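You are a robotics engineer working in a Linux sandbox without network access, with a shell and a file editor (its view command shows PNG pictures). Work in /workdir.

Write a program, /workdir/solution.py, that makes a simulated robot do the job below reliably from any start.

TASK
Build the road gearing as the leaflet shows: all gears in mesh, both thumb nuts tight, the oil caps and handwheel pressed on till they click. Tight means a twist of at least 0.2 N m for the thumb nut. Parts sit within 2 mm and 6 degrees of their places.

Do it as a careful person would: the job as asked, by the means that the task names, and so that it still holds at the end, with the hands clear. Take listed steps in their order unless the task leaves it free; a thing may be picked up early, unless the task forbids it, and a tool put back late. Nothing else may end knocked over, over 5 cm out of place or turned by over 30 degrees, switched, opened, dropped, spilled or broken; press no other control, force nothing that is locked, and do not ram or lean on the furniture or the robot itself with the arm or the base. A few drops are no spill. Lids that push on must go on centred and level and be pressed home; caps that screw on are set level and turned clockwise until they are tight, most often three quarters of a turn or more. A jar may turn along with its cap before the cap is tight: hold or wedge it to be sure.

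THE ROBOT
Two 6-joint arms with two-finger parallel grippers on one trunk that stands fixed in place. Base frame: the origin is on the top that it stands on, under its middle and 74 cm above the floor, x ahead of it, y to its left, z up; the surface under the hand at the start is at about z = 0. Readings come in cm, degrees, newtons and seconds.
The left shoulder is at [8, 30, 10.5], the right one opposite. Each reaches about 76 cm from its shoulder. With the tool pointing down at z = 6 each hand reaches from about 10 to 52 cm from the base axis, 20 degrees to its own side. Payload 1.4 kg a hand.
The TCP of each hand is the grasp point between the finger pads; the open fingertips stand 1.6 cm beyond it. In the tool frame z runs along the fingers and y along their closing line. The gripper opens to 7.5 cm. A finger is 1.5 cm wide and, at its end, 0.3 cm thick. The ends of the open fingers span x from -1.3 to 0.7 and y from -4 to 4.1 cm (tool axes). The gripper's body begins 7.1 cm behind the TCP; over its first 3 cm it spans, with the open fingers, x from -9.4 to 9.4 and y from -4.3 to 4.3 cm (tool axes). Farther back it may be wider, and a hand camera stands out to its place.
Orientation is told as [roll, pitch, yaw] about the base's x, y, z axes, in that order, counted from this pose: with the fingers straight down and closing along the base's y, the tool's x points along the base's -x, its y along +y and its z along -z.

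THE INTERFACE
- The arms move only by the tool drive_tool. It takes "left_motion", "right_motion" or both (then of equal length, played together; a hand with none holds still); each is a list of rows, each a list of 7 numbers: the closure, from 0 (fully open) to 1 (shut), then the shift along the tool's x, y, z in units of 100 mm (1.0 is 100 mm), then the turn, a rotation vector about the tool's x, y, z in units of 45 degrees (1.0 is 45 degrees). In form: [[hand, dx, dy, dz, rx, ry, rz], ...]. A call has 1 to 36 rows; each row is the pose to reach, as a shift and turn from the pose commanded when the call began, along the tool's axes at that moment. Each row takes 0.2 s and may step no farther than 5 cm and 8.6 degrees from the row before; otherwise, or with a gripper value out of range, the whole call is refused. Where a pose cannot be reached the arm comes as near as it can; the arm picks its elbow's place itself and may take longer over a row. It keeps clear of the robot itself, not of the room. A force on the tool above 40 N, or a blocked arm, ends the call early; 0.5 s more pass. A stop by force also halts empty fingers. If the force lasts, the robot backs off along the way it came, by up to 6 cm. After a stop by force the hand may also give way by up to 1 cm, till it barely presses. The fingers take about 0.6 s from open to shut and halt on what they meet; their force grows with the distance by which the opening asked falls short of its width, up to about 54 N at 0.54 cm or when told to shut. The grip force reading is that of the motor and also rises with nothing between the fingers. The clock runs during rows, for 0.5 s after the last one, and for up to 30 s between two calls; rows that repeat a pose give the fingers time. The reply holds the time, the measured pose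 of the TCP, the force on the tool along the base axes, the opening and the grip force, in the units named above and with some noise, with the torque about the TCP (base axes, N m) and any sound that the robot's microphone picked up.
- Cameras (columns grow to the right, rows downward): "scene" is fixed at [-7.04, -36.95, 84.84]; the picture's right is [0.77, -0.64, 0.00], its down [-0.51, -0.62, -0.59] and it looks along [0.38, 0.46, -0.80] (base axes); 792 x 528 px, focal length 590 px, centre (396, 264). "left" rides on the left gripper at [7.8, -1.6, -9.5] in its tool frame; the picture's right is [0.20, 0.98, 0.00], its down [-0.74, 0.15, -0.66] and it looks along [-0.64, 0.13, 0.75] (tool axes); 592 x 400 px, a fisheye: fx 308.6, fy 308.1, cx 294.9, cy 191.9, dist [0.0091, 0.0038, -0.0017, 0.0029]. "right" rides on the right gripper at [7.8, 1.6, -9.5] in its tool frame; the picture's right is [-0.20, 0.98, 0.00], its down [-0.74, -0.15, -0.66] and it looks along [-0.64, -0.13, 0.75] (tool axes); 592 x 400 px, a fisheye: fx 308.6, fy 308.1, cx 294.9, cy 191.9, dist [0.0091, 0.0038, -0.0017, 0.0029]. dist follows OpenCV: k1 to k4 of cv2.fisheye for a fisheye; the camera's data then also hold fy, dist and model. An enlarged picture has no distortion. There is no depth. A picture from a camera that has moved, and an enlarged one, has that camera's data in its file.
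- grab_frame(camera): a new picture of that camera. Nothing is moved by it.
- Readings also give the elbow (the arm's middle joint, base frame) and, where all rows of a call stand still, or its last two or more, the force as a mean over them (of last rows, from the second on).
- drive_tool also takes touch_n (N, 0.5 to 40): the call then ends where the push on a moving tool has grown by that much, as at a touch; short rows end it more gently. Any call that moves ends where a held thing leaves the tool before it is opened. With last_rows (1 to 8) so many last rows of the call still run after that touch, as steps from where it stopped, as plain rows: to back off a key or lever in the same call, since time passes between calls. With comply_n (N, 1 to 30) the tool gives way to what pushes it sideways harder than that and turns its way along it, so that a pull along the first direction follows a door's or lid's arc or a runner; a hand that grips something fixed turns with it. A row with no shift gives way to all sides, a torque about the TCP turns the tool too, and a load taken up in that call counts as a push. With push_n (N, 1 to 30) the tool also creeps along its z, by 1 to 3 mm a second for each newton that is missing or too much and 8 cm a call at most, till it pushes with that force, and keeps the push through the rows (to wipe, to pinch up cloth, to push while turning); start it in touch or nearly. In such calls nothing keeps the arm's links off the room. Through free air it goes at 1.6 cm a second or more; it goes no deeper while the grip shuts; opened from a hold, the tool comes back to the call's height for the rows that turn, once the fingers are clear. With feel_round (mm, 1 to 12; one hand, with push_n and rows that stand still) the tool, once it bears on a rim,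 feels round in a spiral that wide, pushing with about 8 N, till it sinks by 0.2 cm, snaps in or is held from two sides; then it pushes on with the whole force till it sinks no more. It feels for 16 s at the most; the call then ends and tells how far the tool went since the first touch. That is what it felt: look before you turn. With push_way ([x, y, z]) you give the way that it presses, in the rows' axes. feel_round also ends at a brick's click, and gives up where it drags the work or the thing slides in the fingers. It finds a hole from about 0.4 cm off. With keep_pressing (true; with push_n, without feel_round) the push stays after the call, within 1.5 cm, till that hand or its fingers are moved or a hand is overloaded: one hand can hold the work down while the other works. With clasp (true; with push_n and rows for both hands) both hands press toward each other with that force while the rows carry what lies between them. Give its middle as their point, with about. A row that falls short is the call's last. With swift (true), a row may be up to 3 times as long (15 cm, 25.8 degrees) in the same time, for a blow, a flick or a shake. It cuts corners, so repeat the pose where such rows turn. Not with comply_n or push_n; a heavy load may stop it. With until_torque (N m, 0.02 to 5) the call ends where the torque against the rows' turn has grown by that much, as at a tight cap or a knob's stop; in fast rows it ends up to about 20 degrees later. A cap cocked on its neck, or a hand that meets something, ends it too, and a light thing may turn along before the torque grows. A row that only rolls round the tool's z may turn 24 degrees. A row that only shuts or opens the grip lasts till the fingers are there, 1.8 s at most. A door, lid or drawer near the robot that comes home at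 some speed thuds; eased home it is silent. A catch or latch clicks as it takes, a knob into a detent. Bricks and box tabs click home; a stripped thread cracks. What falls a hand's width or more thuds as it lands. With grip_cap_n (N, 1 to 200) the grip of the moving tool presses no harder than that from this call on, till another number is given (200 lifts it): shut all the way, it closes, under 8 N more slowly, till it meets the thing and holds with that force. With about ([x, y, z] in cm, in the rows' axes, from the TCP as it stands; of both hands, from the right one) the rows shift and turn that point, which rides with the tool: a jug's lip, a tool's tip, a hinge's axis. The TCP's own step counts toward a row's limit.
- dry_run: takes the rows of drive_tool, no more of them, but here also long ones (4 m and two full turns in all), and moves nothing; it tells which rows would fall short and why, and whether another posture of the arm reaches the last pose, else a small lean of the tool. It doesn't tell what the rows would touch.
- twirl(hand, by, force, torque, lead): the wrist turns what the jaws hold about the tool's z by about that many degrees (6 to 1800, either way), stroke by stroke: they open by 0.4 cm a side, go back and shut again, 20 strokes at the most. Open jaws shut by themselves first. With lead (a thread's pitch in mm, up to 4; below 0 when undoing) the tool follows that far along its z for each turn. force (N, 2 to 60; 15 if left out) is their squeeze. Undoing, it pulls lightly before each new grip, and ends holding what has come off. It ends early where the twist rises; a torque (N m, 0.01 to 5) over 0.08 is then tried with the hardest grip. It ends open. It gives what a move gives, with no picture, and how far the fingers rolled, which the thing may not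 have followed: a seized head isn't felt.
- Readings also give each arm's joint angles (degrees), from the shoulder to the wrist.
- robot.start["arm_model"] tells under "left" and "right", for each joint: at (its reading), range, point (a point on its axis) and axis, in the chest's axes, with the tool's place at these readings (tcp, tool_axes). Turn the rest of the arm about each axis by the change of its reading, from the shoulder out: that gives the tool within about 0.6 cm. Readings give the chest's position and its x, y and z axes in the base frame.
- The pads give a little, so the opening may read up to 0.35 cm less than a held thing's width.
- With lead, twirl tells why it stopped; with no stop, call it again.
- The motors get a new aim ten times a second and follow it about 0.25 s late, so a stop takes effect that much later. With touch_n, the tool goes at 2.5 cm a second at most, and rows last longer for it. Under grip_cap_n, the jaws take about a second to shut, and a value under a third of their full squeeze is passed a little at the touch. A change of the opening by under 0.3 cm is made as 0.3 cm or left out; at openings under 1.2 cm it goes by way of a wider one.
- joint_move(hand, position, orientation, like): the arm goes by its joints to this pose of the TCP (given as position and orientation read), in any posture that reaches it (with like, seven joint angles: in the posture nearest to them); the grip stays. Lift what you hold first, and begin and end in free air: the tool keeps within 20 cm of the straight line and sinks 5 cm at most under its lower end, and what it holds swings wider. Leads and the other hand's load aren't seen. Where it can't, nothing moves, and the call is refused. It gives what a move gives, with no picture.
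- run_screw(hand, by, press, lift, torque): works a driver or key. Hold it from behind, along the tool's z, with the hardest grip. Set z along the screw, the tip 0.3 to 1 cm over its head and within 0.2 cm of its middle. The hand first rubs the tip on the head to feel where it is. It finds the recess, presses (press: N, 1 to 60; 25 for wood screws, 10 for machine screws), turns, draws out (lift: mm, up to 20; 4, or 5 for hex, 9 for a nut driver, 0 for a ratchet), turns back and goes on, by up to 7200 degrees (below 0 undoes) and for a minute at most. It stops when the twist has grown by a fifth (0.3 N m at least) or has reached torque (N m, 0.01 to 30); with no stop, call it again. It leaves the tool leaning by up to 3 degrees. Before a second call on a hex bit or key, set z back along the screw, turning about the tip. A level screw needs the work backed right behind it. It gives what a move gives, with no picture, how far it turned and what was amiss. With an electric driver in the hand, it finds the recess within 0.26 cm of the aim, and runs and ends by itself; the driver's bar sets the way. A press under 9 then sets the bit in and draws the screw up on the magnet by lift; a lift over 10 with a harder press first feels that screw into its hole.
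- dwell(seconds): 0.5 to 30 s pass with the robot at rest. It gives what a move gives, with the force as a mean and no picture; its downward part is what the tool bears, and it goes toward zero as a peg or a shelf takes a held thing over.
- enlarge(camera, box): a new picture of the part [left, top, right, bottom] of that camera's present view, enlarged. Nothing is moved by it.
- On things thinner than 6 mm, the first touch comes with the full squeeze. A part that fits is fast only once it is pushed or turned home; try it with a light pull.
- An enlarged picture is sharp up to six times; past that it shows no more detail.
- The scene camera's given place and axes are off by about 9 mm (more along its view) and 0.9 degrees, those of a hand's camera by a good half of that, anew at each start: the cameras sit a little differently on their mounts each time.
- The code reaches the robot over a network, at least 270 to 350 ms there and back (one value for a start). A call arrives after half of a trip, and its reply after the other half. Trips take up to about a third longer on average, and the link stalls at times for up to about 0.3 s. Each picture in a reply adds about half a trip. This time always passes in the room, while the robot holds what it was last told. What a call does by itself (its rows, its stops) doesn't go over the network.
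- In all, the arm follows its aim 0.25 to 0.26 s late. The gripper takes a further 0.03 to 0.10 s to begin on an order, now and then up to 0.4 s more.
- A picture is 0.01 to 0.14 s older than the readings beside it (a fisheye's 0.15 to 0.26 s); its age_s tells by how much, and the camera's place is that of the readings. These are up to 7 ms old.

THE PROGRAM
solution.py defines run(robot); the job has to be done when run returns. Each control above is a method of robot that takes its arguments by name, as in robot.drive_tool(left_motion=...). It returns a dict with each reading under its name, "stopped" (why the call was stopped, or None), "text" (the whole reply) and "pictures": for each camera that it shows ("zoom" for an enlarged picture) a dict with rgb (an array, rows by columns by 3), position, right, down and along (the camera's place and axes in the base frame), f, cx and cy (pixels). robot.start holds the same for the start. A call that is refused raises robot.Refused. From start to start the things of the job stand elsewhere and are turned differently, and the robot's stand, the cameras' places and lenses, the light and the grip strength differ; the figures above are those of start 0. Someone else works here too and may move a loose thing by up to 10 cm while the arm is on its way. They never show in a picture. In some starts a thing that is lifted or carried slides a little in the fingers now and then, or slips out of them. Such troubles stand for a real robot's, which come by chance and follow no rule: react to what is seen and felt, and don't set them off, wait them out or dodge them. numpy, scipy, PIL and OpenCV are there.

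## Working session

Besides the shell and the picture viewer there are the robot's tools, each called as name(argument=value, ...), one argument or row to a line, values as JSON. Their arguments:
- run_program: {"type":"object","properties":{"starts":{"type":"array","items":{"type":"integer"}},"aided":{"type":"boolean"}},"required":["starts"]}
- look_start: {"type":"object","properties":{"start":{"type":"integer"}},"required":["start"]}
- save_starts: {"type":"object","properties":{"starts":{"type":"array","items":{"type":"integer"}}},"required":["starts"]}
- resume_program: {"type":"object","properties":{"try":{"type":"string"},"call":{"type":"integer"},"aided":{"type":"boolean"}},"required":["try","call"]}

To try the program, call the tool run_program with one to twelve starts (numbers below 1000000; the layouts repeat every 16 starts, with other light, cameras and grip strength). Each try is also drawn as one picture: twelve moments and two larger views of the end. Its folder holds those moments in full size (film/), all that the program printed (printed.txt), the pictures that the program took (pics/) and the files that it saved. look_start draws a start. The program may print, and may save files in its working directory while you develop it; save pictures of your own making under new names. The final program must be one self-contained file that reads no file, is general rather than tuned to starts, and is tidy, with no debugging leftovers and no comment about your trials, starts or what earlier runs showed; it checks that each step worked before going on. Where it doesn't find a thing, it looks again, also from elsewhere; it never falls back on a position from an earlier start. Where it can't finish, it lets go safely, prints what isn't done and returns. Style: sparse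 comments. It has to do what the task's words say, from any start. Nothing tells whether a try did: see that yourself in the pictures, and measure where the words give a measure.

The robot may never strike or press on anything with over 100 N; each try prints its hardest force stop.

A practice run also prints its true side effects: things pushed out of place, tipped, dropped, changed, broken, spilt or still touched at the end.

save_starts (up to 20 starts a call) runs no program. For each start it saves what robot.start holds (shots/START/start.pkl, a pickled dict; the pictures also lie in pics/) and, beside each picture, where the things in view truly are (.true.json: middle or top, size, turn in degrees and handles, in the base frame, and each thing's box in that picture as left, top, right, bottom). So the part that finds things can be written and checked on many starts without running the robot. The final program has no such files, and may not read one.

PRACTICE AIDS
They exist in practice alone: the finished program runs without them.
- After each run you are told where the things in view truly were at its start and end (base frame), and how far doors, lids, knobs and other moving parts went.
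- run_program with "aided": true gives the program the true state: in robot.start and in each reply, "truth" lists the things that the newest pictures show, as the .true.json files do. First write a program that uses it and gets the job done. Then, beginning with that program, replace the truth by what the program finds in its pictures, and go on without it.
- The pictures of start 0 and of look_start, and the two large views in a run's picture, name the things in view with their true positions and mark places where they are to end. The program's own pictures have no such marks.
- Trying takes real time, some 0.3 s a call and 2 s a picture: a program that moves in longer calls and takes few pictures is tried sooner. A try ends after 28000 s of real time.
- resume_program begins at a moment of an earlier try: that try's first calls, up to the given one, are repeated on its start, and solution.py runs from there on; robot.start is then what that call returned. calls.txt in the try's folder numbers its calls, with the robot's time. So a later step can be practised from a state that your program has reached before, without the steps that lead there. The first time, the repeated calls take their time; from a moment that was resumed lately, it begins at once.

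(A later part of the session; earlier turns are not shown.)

View /workdir/v/a.png

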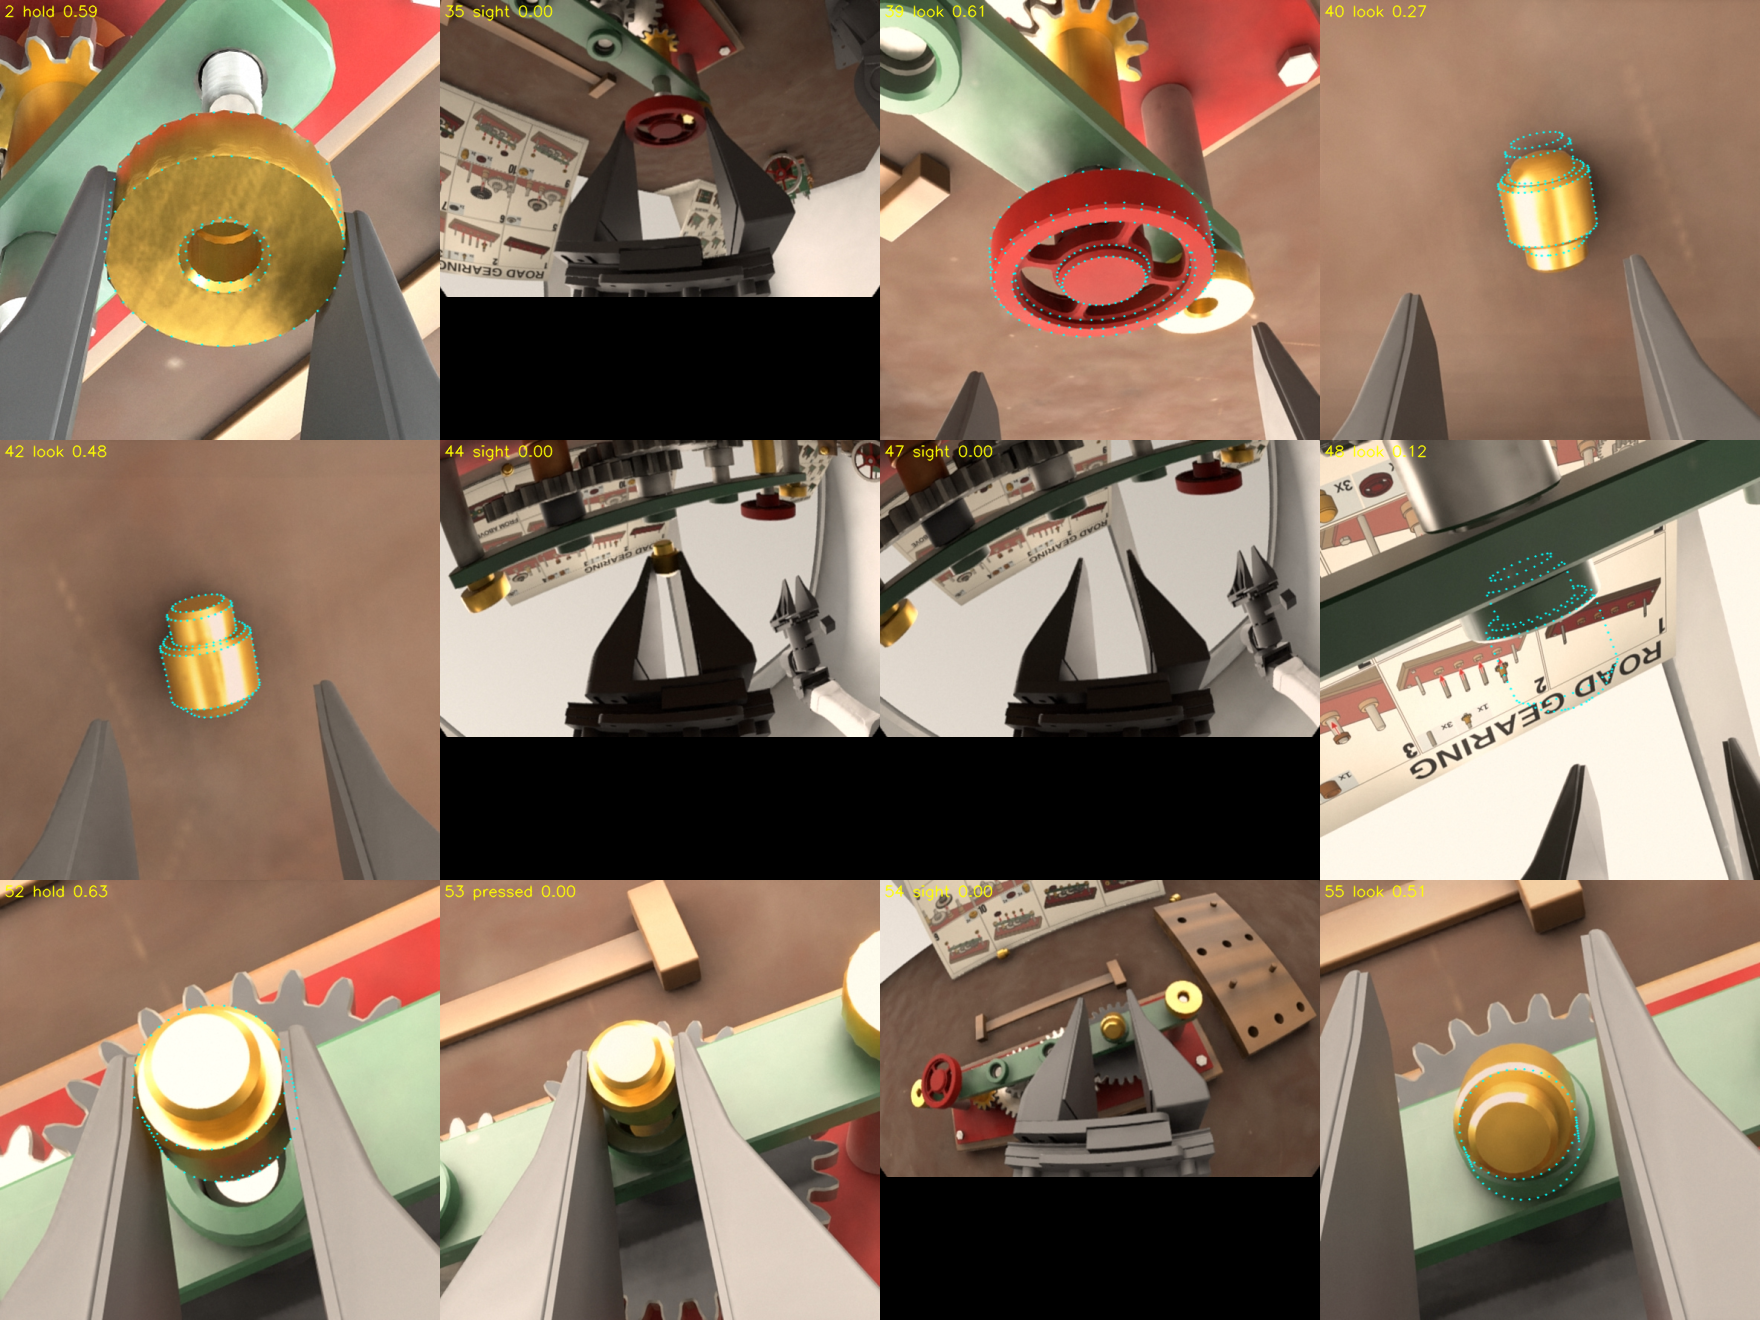

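```bash
cd /workdir && ls && wc -l src/*.py exp/*.py && nproc
```

```text
__pycache__
dev.py
dev0.py
exp
mk
pics
py
runs
shots
show
solution.py
src
start0
tools.py
v
   124 src/10_math.py
    43 src/20_kin.py
    93 src/25_solid.py
   197 src/30_view.py
    54 src/40_bed.py
   195 src/45_parts.py
   236 src/50_arm.py
   150 src/55_plan.py
   178 src/60_hands.py
    48 src/base0.py
    62 src/cam.py
    56 src/kin0.py
     4 exp/a1.py
    11 exp/a10.py
    15 exp/a11.py
    10 exp/a12.py
    24 exp/a13.py
    34 exp/a14.py
    11 exp/a15.py
    10 exp/a2.py
    18 exp/a3.py
    20 exp/a4.py
    13 exp/a5.py
    23 exp/a6.py
    11 exp/a7.py
    19 exp/a8.py
    10 exp/a9.py
     6 exp/b1.py
    29 exp/b2.py
    57 exp/b3.py
     3 exp/b4.py
     5 exp/b5.py
    74 exp/ba.py
    32 exp/ba2.py
    62 exp/ba3.py
    46 exp/devlib.py
    19 exp/e1.py
    23 exp/e2.py
    27 exp/e3.py
    46 exp/e4.py
    57 exp/e5.py
    26 exp/e6.py
    39 exp/ffit.py
    48 exp/kfit.py
    36 exp/kfit2.py
    13 exp/lay.py
   107 exp/m1.py
   129 exp/m2.py
    35 exp/mock.py
    55 exp/prof.py
    14 exp/t1.py
  2657 total
2
```

```bash
cd /workdir && cat src/10_math.py src/20_kin.py src/25_solid.py src/30_view.py
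```

```text
"""Builds the road gearing of the leaflet with two arms and their hand cameras.

Lengths are in cm. The world frame lies on the table under the middle of the bed plate,
with y along the row of bushes toward the pinion end.
"""
import copy
import functools
import itertools
from dataclasses import dataclass, field

import cv2
import numpy as np
from scipy.ndimage import gaussian_filter1d
from scipy.spatial.transform import Rotation

cv2.setNumThreads(1)
EX, EY, EZ = np.eye(3)
DOWN = np.diag([-1.0, 1.0, -1.0])
DEG = np.pi / 180


class Trouble(Exception):
    """A step did not work."""


# ---------------------------------------------------------------- geometry

def norm(v):
    return np.linalg.norm(v, axis=-1)


def unit(v):
    v = np.asarray(v, float)
    return v / np.maximum(norm(v), 1e-12)[..., None]


def rot(v):
    v = np.asarray(v, float)
    if v.ndim == 1:
        return cv2.Rodrigues(v)[0]
    return Rotation.from_rotvec(v.reshape(-1, 3)).as_matrix().reshape(v.shape + (3,))


def spin(axis, angle):
    return rot(np.multiply.outer(angle, axis))


def rotvec(R):
    return Rotation.from_matrix(R).as_rotvec()


def pose(R=np.eye(3), p=(0, 0, 0)):
    R, p = np.asarray(R, float), np.asarray(p, float)
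    T = np.zeros(np.broadcast_shapes(R.shape[:-2], p.shape[:-1]) + (4, 4))
    T[..., :3, :3], T[..., :3, 3], T[..., 3, 3] = R, p, 1
    return T


def inv(T):
    R = np.swapaxes(T[..., :3, :3], -1, -2)
    return pose(R, -(R @ T[..., :3, 3:])[..., 0])


def apply(T, X):
    X = np.asarray(X, float)
    if X.ndim == 1:
        return T[..., :3, :3] @ X + T[..., :3, 3]
    return X @ np.swapaxes(T[..., :3, :3], -1, -2) + T[..., None, :3, 3]


def twist(d):
    d = np.asarray(d, float)
    return pose(rot(d[..., 3:]), d[..., :3])


def untwist(T):
    return np.concatenate([T[..., :3, 3], rotvec(T[..., :3, :3])], -1)


def shifted(T, v):
    return pose(p=v) @ T


def turned(T, about, axis, angle):
    return pose(p=about) @ pose(spin(axis, angle)) @ pose(p=-np.asarray(about, float)) @ T


def aligning(a, b):
    c = np.cross(a, b)
    s = norm(c)
    if s < 1e-9:
        return np.eye(3) if np.dot(a, b) > 0 else spin(unit(np.cross(a, [0.6, 0.8, 0.0])), np.pi)
    return rot(c / s * np.arctan2(s, np.dot(a, b)))


def angle_between(a, b):
    return np.arccos(np.clip(np.dot(unit(a), unit(b)), -1, 1))


def wrap(a, period=2 * np.pi):
    return (a + period / 2) % period - period / 2


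def heading(v):
    return np.arctan2(v[..., 1], v[..., 0])


def ring(a):
    return np.stack([np.cos(a), np.sin(a), np.zeros_like(a)], -1)


def around(n):
    return np.arange(n) * (2 * np.pi / n)


def grid(*axes):
    return np.stack(np.meshgrid(*axes, indexing='ij'), -1).reshape(-1, len(axes))


def tool_pose(p, yaw, pitch=0.0):
    """Fingers down, then pitched about their closing line (below 0: the camera goes lower)."""
    return pose(spin(EZ, yaw) @ spin(EY, pitch) @ DOWN, p)


# ---------------------------------------------------------------- kinematics

UPPER, FORE, BEND, WRIST, SHOULDER = 26.4, 25.224, 13.76 * DEG, 7.4, 2.0
TCP = np.array([4.4, 0.0, 16.63])


def joints_to_pose(q):
    """Tool pose in the frame of the arm's first joint."""
    q0, q1, q2, q3, q4, q5 = np.moveaxis(np.asarray(q, float), -1, 0)
    a, b = q1 + q2 - BEND, q1 + q2 + q3
    r = SHOULDER + UPPER * np.sin(q1) + FORE * np.sin(a) + WRIST * np.sin(b)
    z = UPPER * np.cos(q1) + FORE * np.cos(a) + WRIST * np.cos(b)
    R = spin(EZ, q0) @ spin(EY, b - np.pi) @ spin(EX, q4) @ spin(EZ, q5) @ DOWN
    return pose(R, np.stack([r * np.cos(q0), r * np.sin(q0), z], -1) + R @ TCP)


def pose_to_joints(T):
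    W = T[..., :3, 3] - T[..., :3, :3] @ TCP
    q0 = heading(W)
    R = spin(EZ, -q0) @ T[..., :3, :3] @ DOWN
    b = np.arctan2(R[..., 0, 2], R[..., 2, 2])
    q4 = -np.arcsin(np.clip(R[..., 1, 2], -1, 1))
    q5 = np.arctan2(R[..., 1, 0], R[..., 1, 1])
    r, z = norm(W[..., :2]) - SHOULDER + WRIST * np.sin(b), W[..., 2] + WRIST * np.cos(b)
    c = (r * r + z * z - UPPER ** 2 - FORE ** 2) / (2 * UPPER * FORE)
    e = np.arccos(np.where(np.abs(c) < 1, c, np.nan))
    q1 = np.arctan2(r, z) - np.arctan2(FORE * np.sin(e), UPPER + FORE * np.cos(e))
    return np.stack([q0, q1, e + BEND, b + np.pi - q1 - e - BEND, q4, q5], -1)


def limb_points(q):
    """Points along the upper arm, the forearm and the wrist."""
    q0, q1, q2, q3 = np.moveaxis(np.asarray(q, float), -1, 0)[:4]
    out, points = ring(q0), []
    p = SHOULDER * out
    for angle, length, marks in ((q1, UPPER, (0.6, 0.8, 1)), (q1 + q2 - BEND, FORE, (0.2, 0.4, 0.6, 0.8, 1)),
                                 (q1 + q2 + q3, WRIST, (0.5, 1))):
        link = length * (np.sin(angle)[..., None] * out + np.cos(angle)[..., None] * EZ)
        points += [p + m * link for m in marks]
        p = p + link
    return np.stack(points, -2)


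# ---------------------------------------------------------------- solids

def slab(middle, half, corner=0.0):
    """An upright box with rounded corners, as a row of a Solid."""
    return pose(p=middle), np.array([*half, corner], float)


def drum(radius, low, high, x=0.0, y=0.0):
    return slab([x, y, (low + high) / 2], [radius, radius, (high - low) / 2], radius)


class Solid:
    """A union of slabs."""

    def __init__(self, slabs):
        self.slabs = list(slabs)
        self.T = np.array([s[0] for s in self.slabs]).reshape(-1, 4, 4)
        self.size = np.array([s[1] for s in self.slabs]).reshape(-1, 4)

    def __add__(self, other):
        return Solid(self.slabs + other.slabs)

    def at(self, T):
        return Solid(zip(T @ self.T, self.size))

    def corners(self):
        for T, (x, y, z, r) in zip(self.T, self.size):
            n = ring(around(12) + 0.26)
            rim = np.sign(n) * [x - r, y - r, 0] + 1.03 * r * n
            yield apply(T, np.concatenate([rim - z * EZ, rim + z * EZ]))

    def distance(self, X, far=6.0):
        """Signed distance of the points X, up to far."""
        P = np.asarray(X, np.float32).reshape(-1, 3).T.copy()
        out = np.full(P.shape[1], far, np.float32)
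        reach = (np.abs(self.T[:, :3, :3]) @ self.size[:, :3, None])[..., 0] + far
        low, high = self.T[:, :3, 3] - reach, self.T[:, :3, 3] + reach
        for k in np.flatnonzero((low < P.max(1)).all(1) & (high > P.min(1)).all(1)):
            near = np.flatnonzero((P[2] < high[k, 2]) & (P[1] > low[k, 1]) & (P[1] < high[k, 1])
                                  & (P[0] > low[k, 0]) & (P[0] < high[k, 0]))
            T, (x, y, z, r) = self.T[k].astype(np.float32), self.size[k].astype(np.float32)
            a, b, c = np.abs(T[:3, :3].T @ (P[:, near] - T[:3, 3:]))
            out[near] = np.minimum(out[near], corner_distance(corner_distance(a - x + r, b - y + r) - r, c - z))
        return out.reshape(np.shape(X)[:-1])


def corner_distance(a, b):
    return np.sqrt(np.maximum(a, 0) ** 2 + np.maximum(b, 0) ** 2) + np.minimum(np.maximum(a, b), 0)


# ---------------------------------------------------------------- the hand, in the tool frame

FULL_GAP, TIP, FRONT = 7.5, 1.6, 0.63


def finger_back(z):
    return np.interp(z, [-5.4, -4.8, -3.7, -2, 0, TIP], [-9.6, -7.5, -5.6, -3.7, -1.9, -0.55])


def finger_thickness(z):
    return np.interp(z, [-4.8, -3.5, -1.18, 1.5], [2.25, 1.75, 0.772, 0.29])


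def in_fingers(X, gap, margin):
    x, y, z = X[..., 0], np.abs(X[..., 1]) - gap / 2, X[..., 2]
    return ((z < TIP + margin) & (x < FRONT + margin) & (x > finger_back(z) - margin)
            & ((y > -margin) | (z < -6.3)) & (y < finger_thickness(z) + margin))


def hand_hulls(gap):
    """Convex pieces that cover what the hand's camera sees of the hand."""
    for side in (-1, 1):
        for levels in ((TIP, -1.2), (-1.2, -3.7), (-3.7, -5.4, -6.6)):
            yield np.array([[x, side * (gap / 2 + t), z] for z in levels
                            for x in (FRONT, finger_back(z)) for t in (0, finger_thickness(z))])
    yield grid([-9.6, 1.0], np.linspace(-6.5, 6.5, 5), [-6.3, -9.0])


def hand_balls(gap):
    """Rows of x, y, z and radius that fill the fingers, the gripper's body and the camera."""
    balls = []
    for z in (1.45, 1.0, 0.5, 0.0, -0.6, -1.3, -2.1, -3.0, -4.0, -5.0, -6.0):
        r = finger_thickness(z) / 2
        a, b = finger_back(z + 0.7 * r) + r, FRONT - r
        xs = np.linspace(a, b, int((b - a) / max(0.45, 1.4 * r)) + 2)
        balls.append(grid(xs, [-gap / 2 - r, gap / 2 + r], [z], [r]))
    balls.append(grid(np.linspace(-8.4, -0.6, 5), np.linspace(-3.2, 3.2, 4), [-7.9], [1.4]))
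    balls.append(grid([-4.4], [0], [-11.5, -14, -17], [3.6]))
    balls.append(grid([1, 3, 5], [0], [-11.5], [1.6]))
    balls.append(grid([8.3], [-1.3, 1.3], [-10.2], [2.0]))
    return np.concatenate(balls)


# ---------------------------------------------------------------- pictures

class View:
    """A picture with its lens model; T is the camera's pose in the world."""

    def __init__(self, pic):
        self.img = np.asarray(pic['rgb'], np.float32)
        self.h, self.w = self.img.shape[:2]
        u, _, vt = np.linalg.svd(np.array([pic['right'], pic['down'], pic['along']], float).T)
        self.read = self.T = pose(u @ vt, pic['position'])
        self.f = np.array([pic['f'], pic.get('fy', pic['f'])], float)
        self.k = np.array(pic['dist'], float) if pic.get('model') == 'fisheye' else None
        self.c = np.array([pic['cx'], pic['cy']], float) - 0.5
        self.hidden = np.zeros((self.h, self.w), np.uint8)
        self.tensors = {}

    def pixels(self, P):
        if self.k is None:
            return self.c + self.f * P[..., :2] / np.maximum(P[..., 2:], 0.3)
        r = np.maximum(norm(P[..., :2]), 1e-9)
        a = np.arctan2(r, P[..., 2])
        s, k = np.minimum(a * a, 1.7), self.k
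        d = a * (1 + s * (k[0] + s * (k[1] + s * (k[2] + s * k[3]))))
        return self.c + self.f * P[..., :2] * (d / r)[..., None]

    def project(self, X):
        return self.pixels(apply(inv(self.T), X))

    def rays(self, uv):
        q = (np.asarray(uv, float) - self.c) / self.f
        if self.k is None:
            return unit(np.concatenate([q, np.ones_like(q[..., :1])], -1)) @ self.T[:3, :3].T
        d = np.maximum(norm(q), 1e-9)
        a, k = d, self.k
        for _ in range(5):
            s = a * a
            a = d / (1 + s * (k[0] + s * (k[1] + s * (k[2] + s * k[3]))))
        return np.concatenate([q * (np.sin(a) / d)[..., None], np.cos(a)[..., None]], -1) @ self.T[:3, :3].T

    def on_plane(self, uv, z):
        d = self.rays(uv)
        return self.T[:3, 3] + d * ((z - self.T[2, 3]) / np.minimum(d[..., 2:], -1e-3))

    def scale(self, X):
        """Pixels per cm at X."""
        P = apply(inv(self.T), X)
        return self.f[0] / (norm(P) if self.k is not None else max(P[2], 1.0))

    def sample(self, uv, img=None):
        img = self.img if img is None else img
        flat = np.asarray(uv, np.float32).reshape(-1, 2)
        padded = np.concatenate([flat, np.zeros((-len(flat) % 512 + 512, 2), np.float32)]).reshape(-1, 512, 2)
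        out = cv2.remap(img, padded, None, cv2.INTER_LINEAR, borderMode=cv2.BORDER_REPLICATE)
        return out.reshape((-1,) + img.shape[2:])[:len(flat)].reshape(np.shape(uv)[:-1] + img.shape[2:])

    def inside(self, uv, margin=2):
        return np.all((uv > margin) & (uv < np.array([self.w, self.h]) - 1 - margin), -1)

    def shows(self, uv, margin=2):
        return self.inside(uv, margin) & (self.sample(uv, self.hidden) == 0)

    def paint(self, mask, X, grow=0, value=1):
        """Marks the convex hull of the world points X."""
        P = apply(inv(self.T), X)
        P = P[P[:, 2] > 0.5]
        if len(P) > 2:
            hull = cv2.convexHull(np.clip(self.pixels(P), -4000, 4000).round().astype(np.int32))
            cv2.fillConvexPoly(mask, hull, value)
            if grow >= 1:
                cv2.polylines(mask, [hull], True, value, int(2 * grow))

    def tensor(self, sigma):
        """Colour edge strength and direction as a doubled-angle vector."""
        sigma = 0.7 * 1.4 ** round(np.log(max(sigma, 0.7) / 0.7) / np.log(1.4))
        if sigma not in self.tensors:
            img = cv2.GaussianBlur(np.sqrt(self.img + 8), (0, 0), sigma)
            gx, gy = (cv2.Sobel(img, cv2.CV_32F, *d, scale=sigma / 8) for d in ((1, 0), (0, 1)))
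            t = np.stack([(gx * gx - gy * gy).sum(2), 2 * (gx * gy).sum(2)], 2)
            m = np.sqrt(norm(t))[..., None] + 1e-6
            self.tensors[sigma] = t / (m * (m + EDGE_LEVEL)) * (self.hidden == 0)[..., None]
        return self.tensors[sigma]


EDGE_LEVEL = 0.25


@dataclass
class Contour:
    """Points on a body's edges, their tangents, and (if known) the colour mix that falls across each."""
    X: np.ndarray
    D: np.ndarray
    mix: np.ndarray = None
    check: object = None


def image_normals(view, M, c):
    uv = view.pixels(apply(M, c.X))
    t = unit(view.pixels(apply(M, c.X + 0.01 * c.D)) - uv)
    return uv, np.stack([-t[:, 1], t[:, 0]], 1)


def trace(view, uv, n, reach, mix=None):
    """Offset along n and strength of the best edge near each point."""
    step = 0.5 if reach < 10 else 1.0
    s = np.arange(-np.ceil(reach) - 3, np.ceil(reach) + 3.01, step)
    line, t = uv[:, None] + s[None, :, None] * n[:, None], n[:, None, ::-1] * [1, -1]
    colours = sum(view.sample(line + k * t) for k in (-1.2, 0, 1.2)) / 3
    slope = gaussian_filter1d(colours, max(0.9, reach / 8) / step, axis=1, order=1) / step
    g = norm(slope) if mix is None else -(slope * mix[:, None]).sum(2)
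    peak = np.zeros_like(g, bool)
    peak[:, 1:-1] = (g[:, 1:-1] >= g[:, :-2]) & (g[:, 1:-1] >= g[:, 2:]) & (np.abs(s[1:-1]) <= reach)
    merit = np.where(peak, np.maximum(g, 0) ** (0.6 if mix is None else 1) * np.exp(-0.7 * (s / reach) ** 2), 0)
    i, k = np.clip(merit.argmax(1), 1, len(s) - 2), np.arange(len(g))
    a, b, c = g[k, i - 1], g[k, i], g[k, i + 1]
    sub = np.clip(0.5 * (a - c) / np.minimum(a - 2 * b + c, -1e-9), -1, 1)
    return s[i] + sub * step, np.where(merit[k, i] > 0, b, 0)


@dataclass
class Fit:
    T: np.ndarray
    cov: np.ndarray
    support: float
    count: int
    score: float = 0.0


def refine(view, T, frame, cov, contour, reaches, prior=None, noise=1.0):
    """Moves the body at world pose T till its edges meet the picture's; cov is of a twist in frame."""
    C, F = inv(view.T) @ frame, inv(frame) @ (T if prior is None else prior)
    d, info = untwist(inv(frame) @ T @ inv(F)), np.linalg.inv(cov)
    H, support, count = info, 0.0, 0
    for reach in reaches:
        M = C @ twist(d) @ F
        c = contour(view.T @ M)
        uv, n = image_normals(view, M, c)
        seen = view.shows(uv, reach / 2 + 2)
        if seen.sum() < 6:
            return Fit(T, cov, 0.0, 0)
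        X, uv, n = c.X[seen], uv[seen], n[seen]
        offset, strength = trace(view, uv, n, reach, None if c.mix is None else c.mix[seen])
        found = uv + offset[:, None] * n
        weight = np.clip((strength - 1.0) / (strength + 3.0), 0, 1) * view.shows(found)
        if c.check:
            weight = weight * c.check(view, found, n, seen)
        width = max(0.22 * reach, 0.4)
        for _ in range(4):
            steps = d + np.vstack([np.zeros(6), 1e-4 * np.eye(6)])
            e = ((view.pixels(apply(C @ twist(steps) @ F, X)) - found) * n).sum(-1)
            J, e = (e[1:] - e[0]).T / 1e-4, e[0]
            w = weight / (1 + (e / width) ** 2) ** 1.5 / max(noise, width) ** 2
            H = J.T @ (J * w[:, None]) + info
            d = d - np.linalg.solve(H, J.T @ (w * e) + info @ d)
        good = (weight > 0.2) & (np.abs(e) < max(0.45 * reach, 0.8))
        support, count = good.mean(), good.sum()
    return Fit(frame @ twist(d) @ F, np.linalg.inv(H), support, count)


def edge_scores(view, poses, c, sigma):
    """How well the contour lies on edges, for each of the similar world poses."""
    M = inv(view.T) @ poses
    _, n = image_normals(view, M[len(M) // 2], c)
    uv = view.pixels(apply(M, c.X))
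    doubled = np.stack([n[:, 0] ** 2 - n[:, 1] ** 2, 2 * n[:, 0] * n[:, 1]], 1)
    value = (view.sample(uv, view.tensor(sigma)) * doubled).sum(-1)
    seen = view.shows(uv)
    return (value * seen).sum(1) / (seen.sum(1) + 0.15 * len(n) + 1)


def scatter(n):
    """Evenly spread points in the cube from -1 to 1 of seven dimensions, the middle one at the centre."""
    k = np.arange(n)[:, None] - n // 2
    return (0.5 + k * [0.8191725, 0.6710436, 0.4142136, 0.7320508, 0.2360680, 0.5497005, 0.6457513]) % 1 * 2 - 1


def search(view, T, frame, c, span, count=500, roll=0.0, keep=4):
    """The pose where the contour fits best, within twists of up to span in frame and a roll about its own z."""
    F, size = inv(frame) @ T, view.scale(frame[:3, 3])
    lever = np.sqrt((norm(apply(F, c.X)) ** 2).mean())
    gain = size * np.array([1, 1, 1, lever, lever, lever, norm(c.X[:, :2]).mean()])
    seeds, span = np.zeros((1, 7)), np.append(span, roll)
    for _ in range(4):
        widths = np.sort(2 * span * gain)[::-1]
        step = max((widths[:n].prod() / (count / len(seeds))) ** (1 / n) for n in (1, 2, 3, 4))
        d = (seeds[:, None] + scatter(count // len(seeds)) * span).reshape(-1, 7)
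        poses = frame @ twist(d[:, :6]) @ F @ pose(spin(EZ, d[:, 6]))
        scores = edge_scores(view, poses, c, max(0.45 * step, 1.0))
        best, span, seeds = poses[scores.argmax()], np.minimum(span, 1.1 * step / gain), []
        if step < max(2.5, 0.05 * size):
            break
        for _ in range(keep):
            seeds.append(d[scores.argmax()])
            scores = np.where((np.abs(d - seeds[-1]) <= span + 1e-9).all(1), -9, scores)
        seeds = np.array(seeds)
    return best
```

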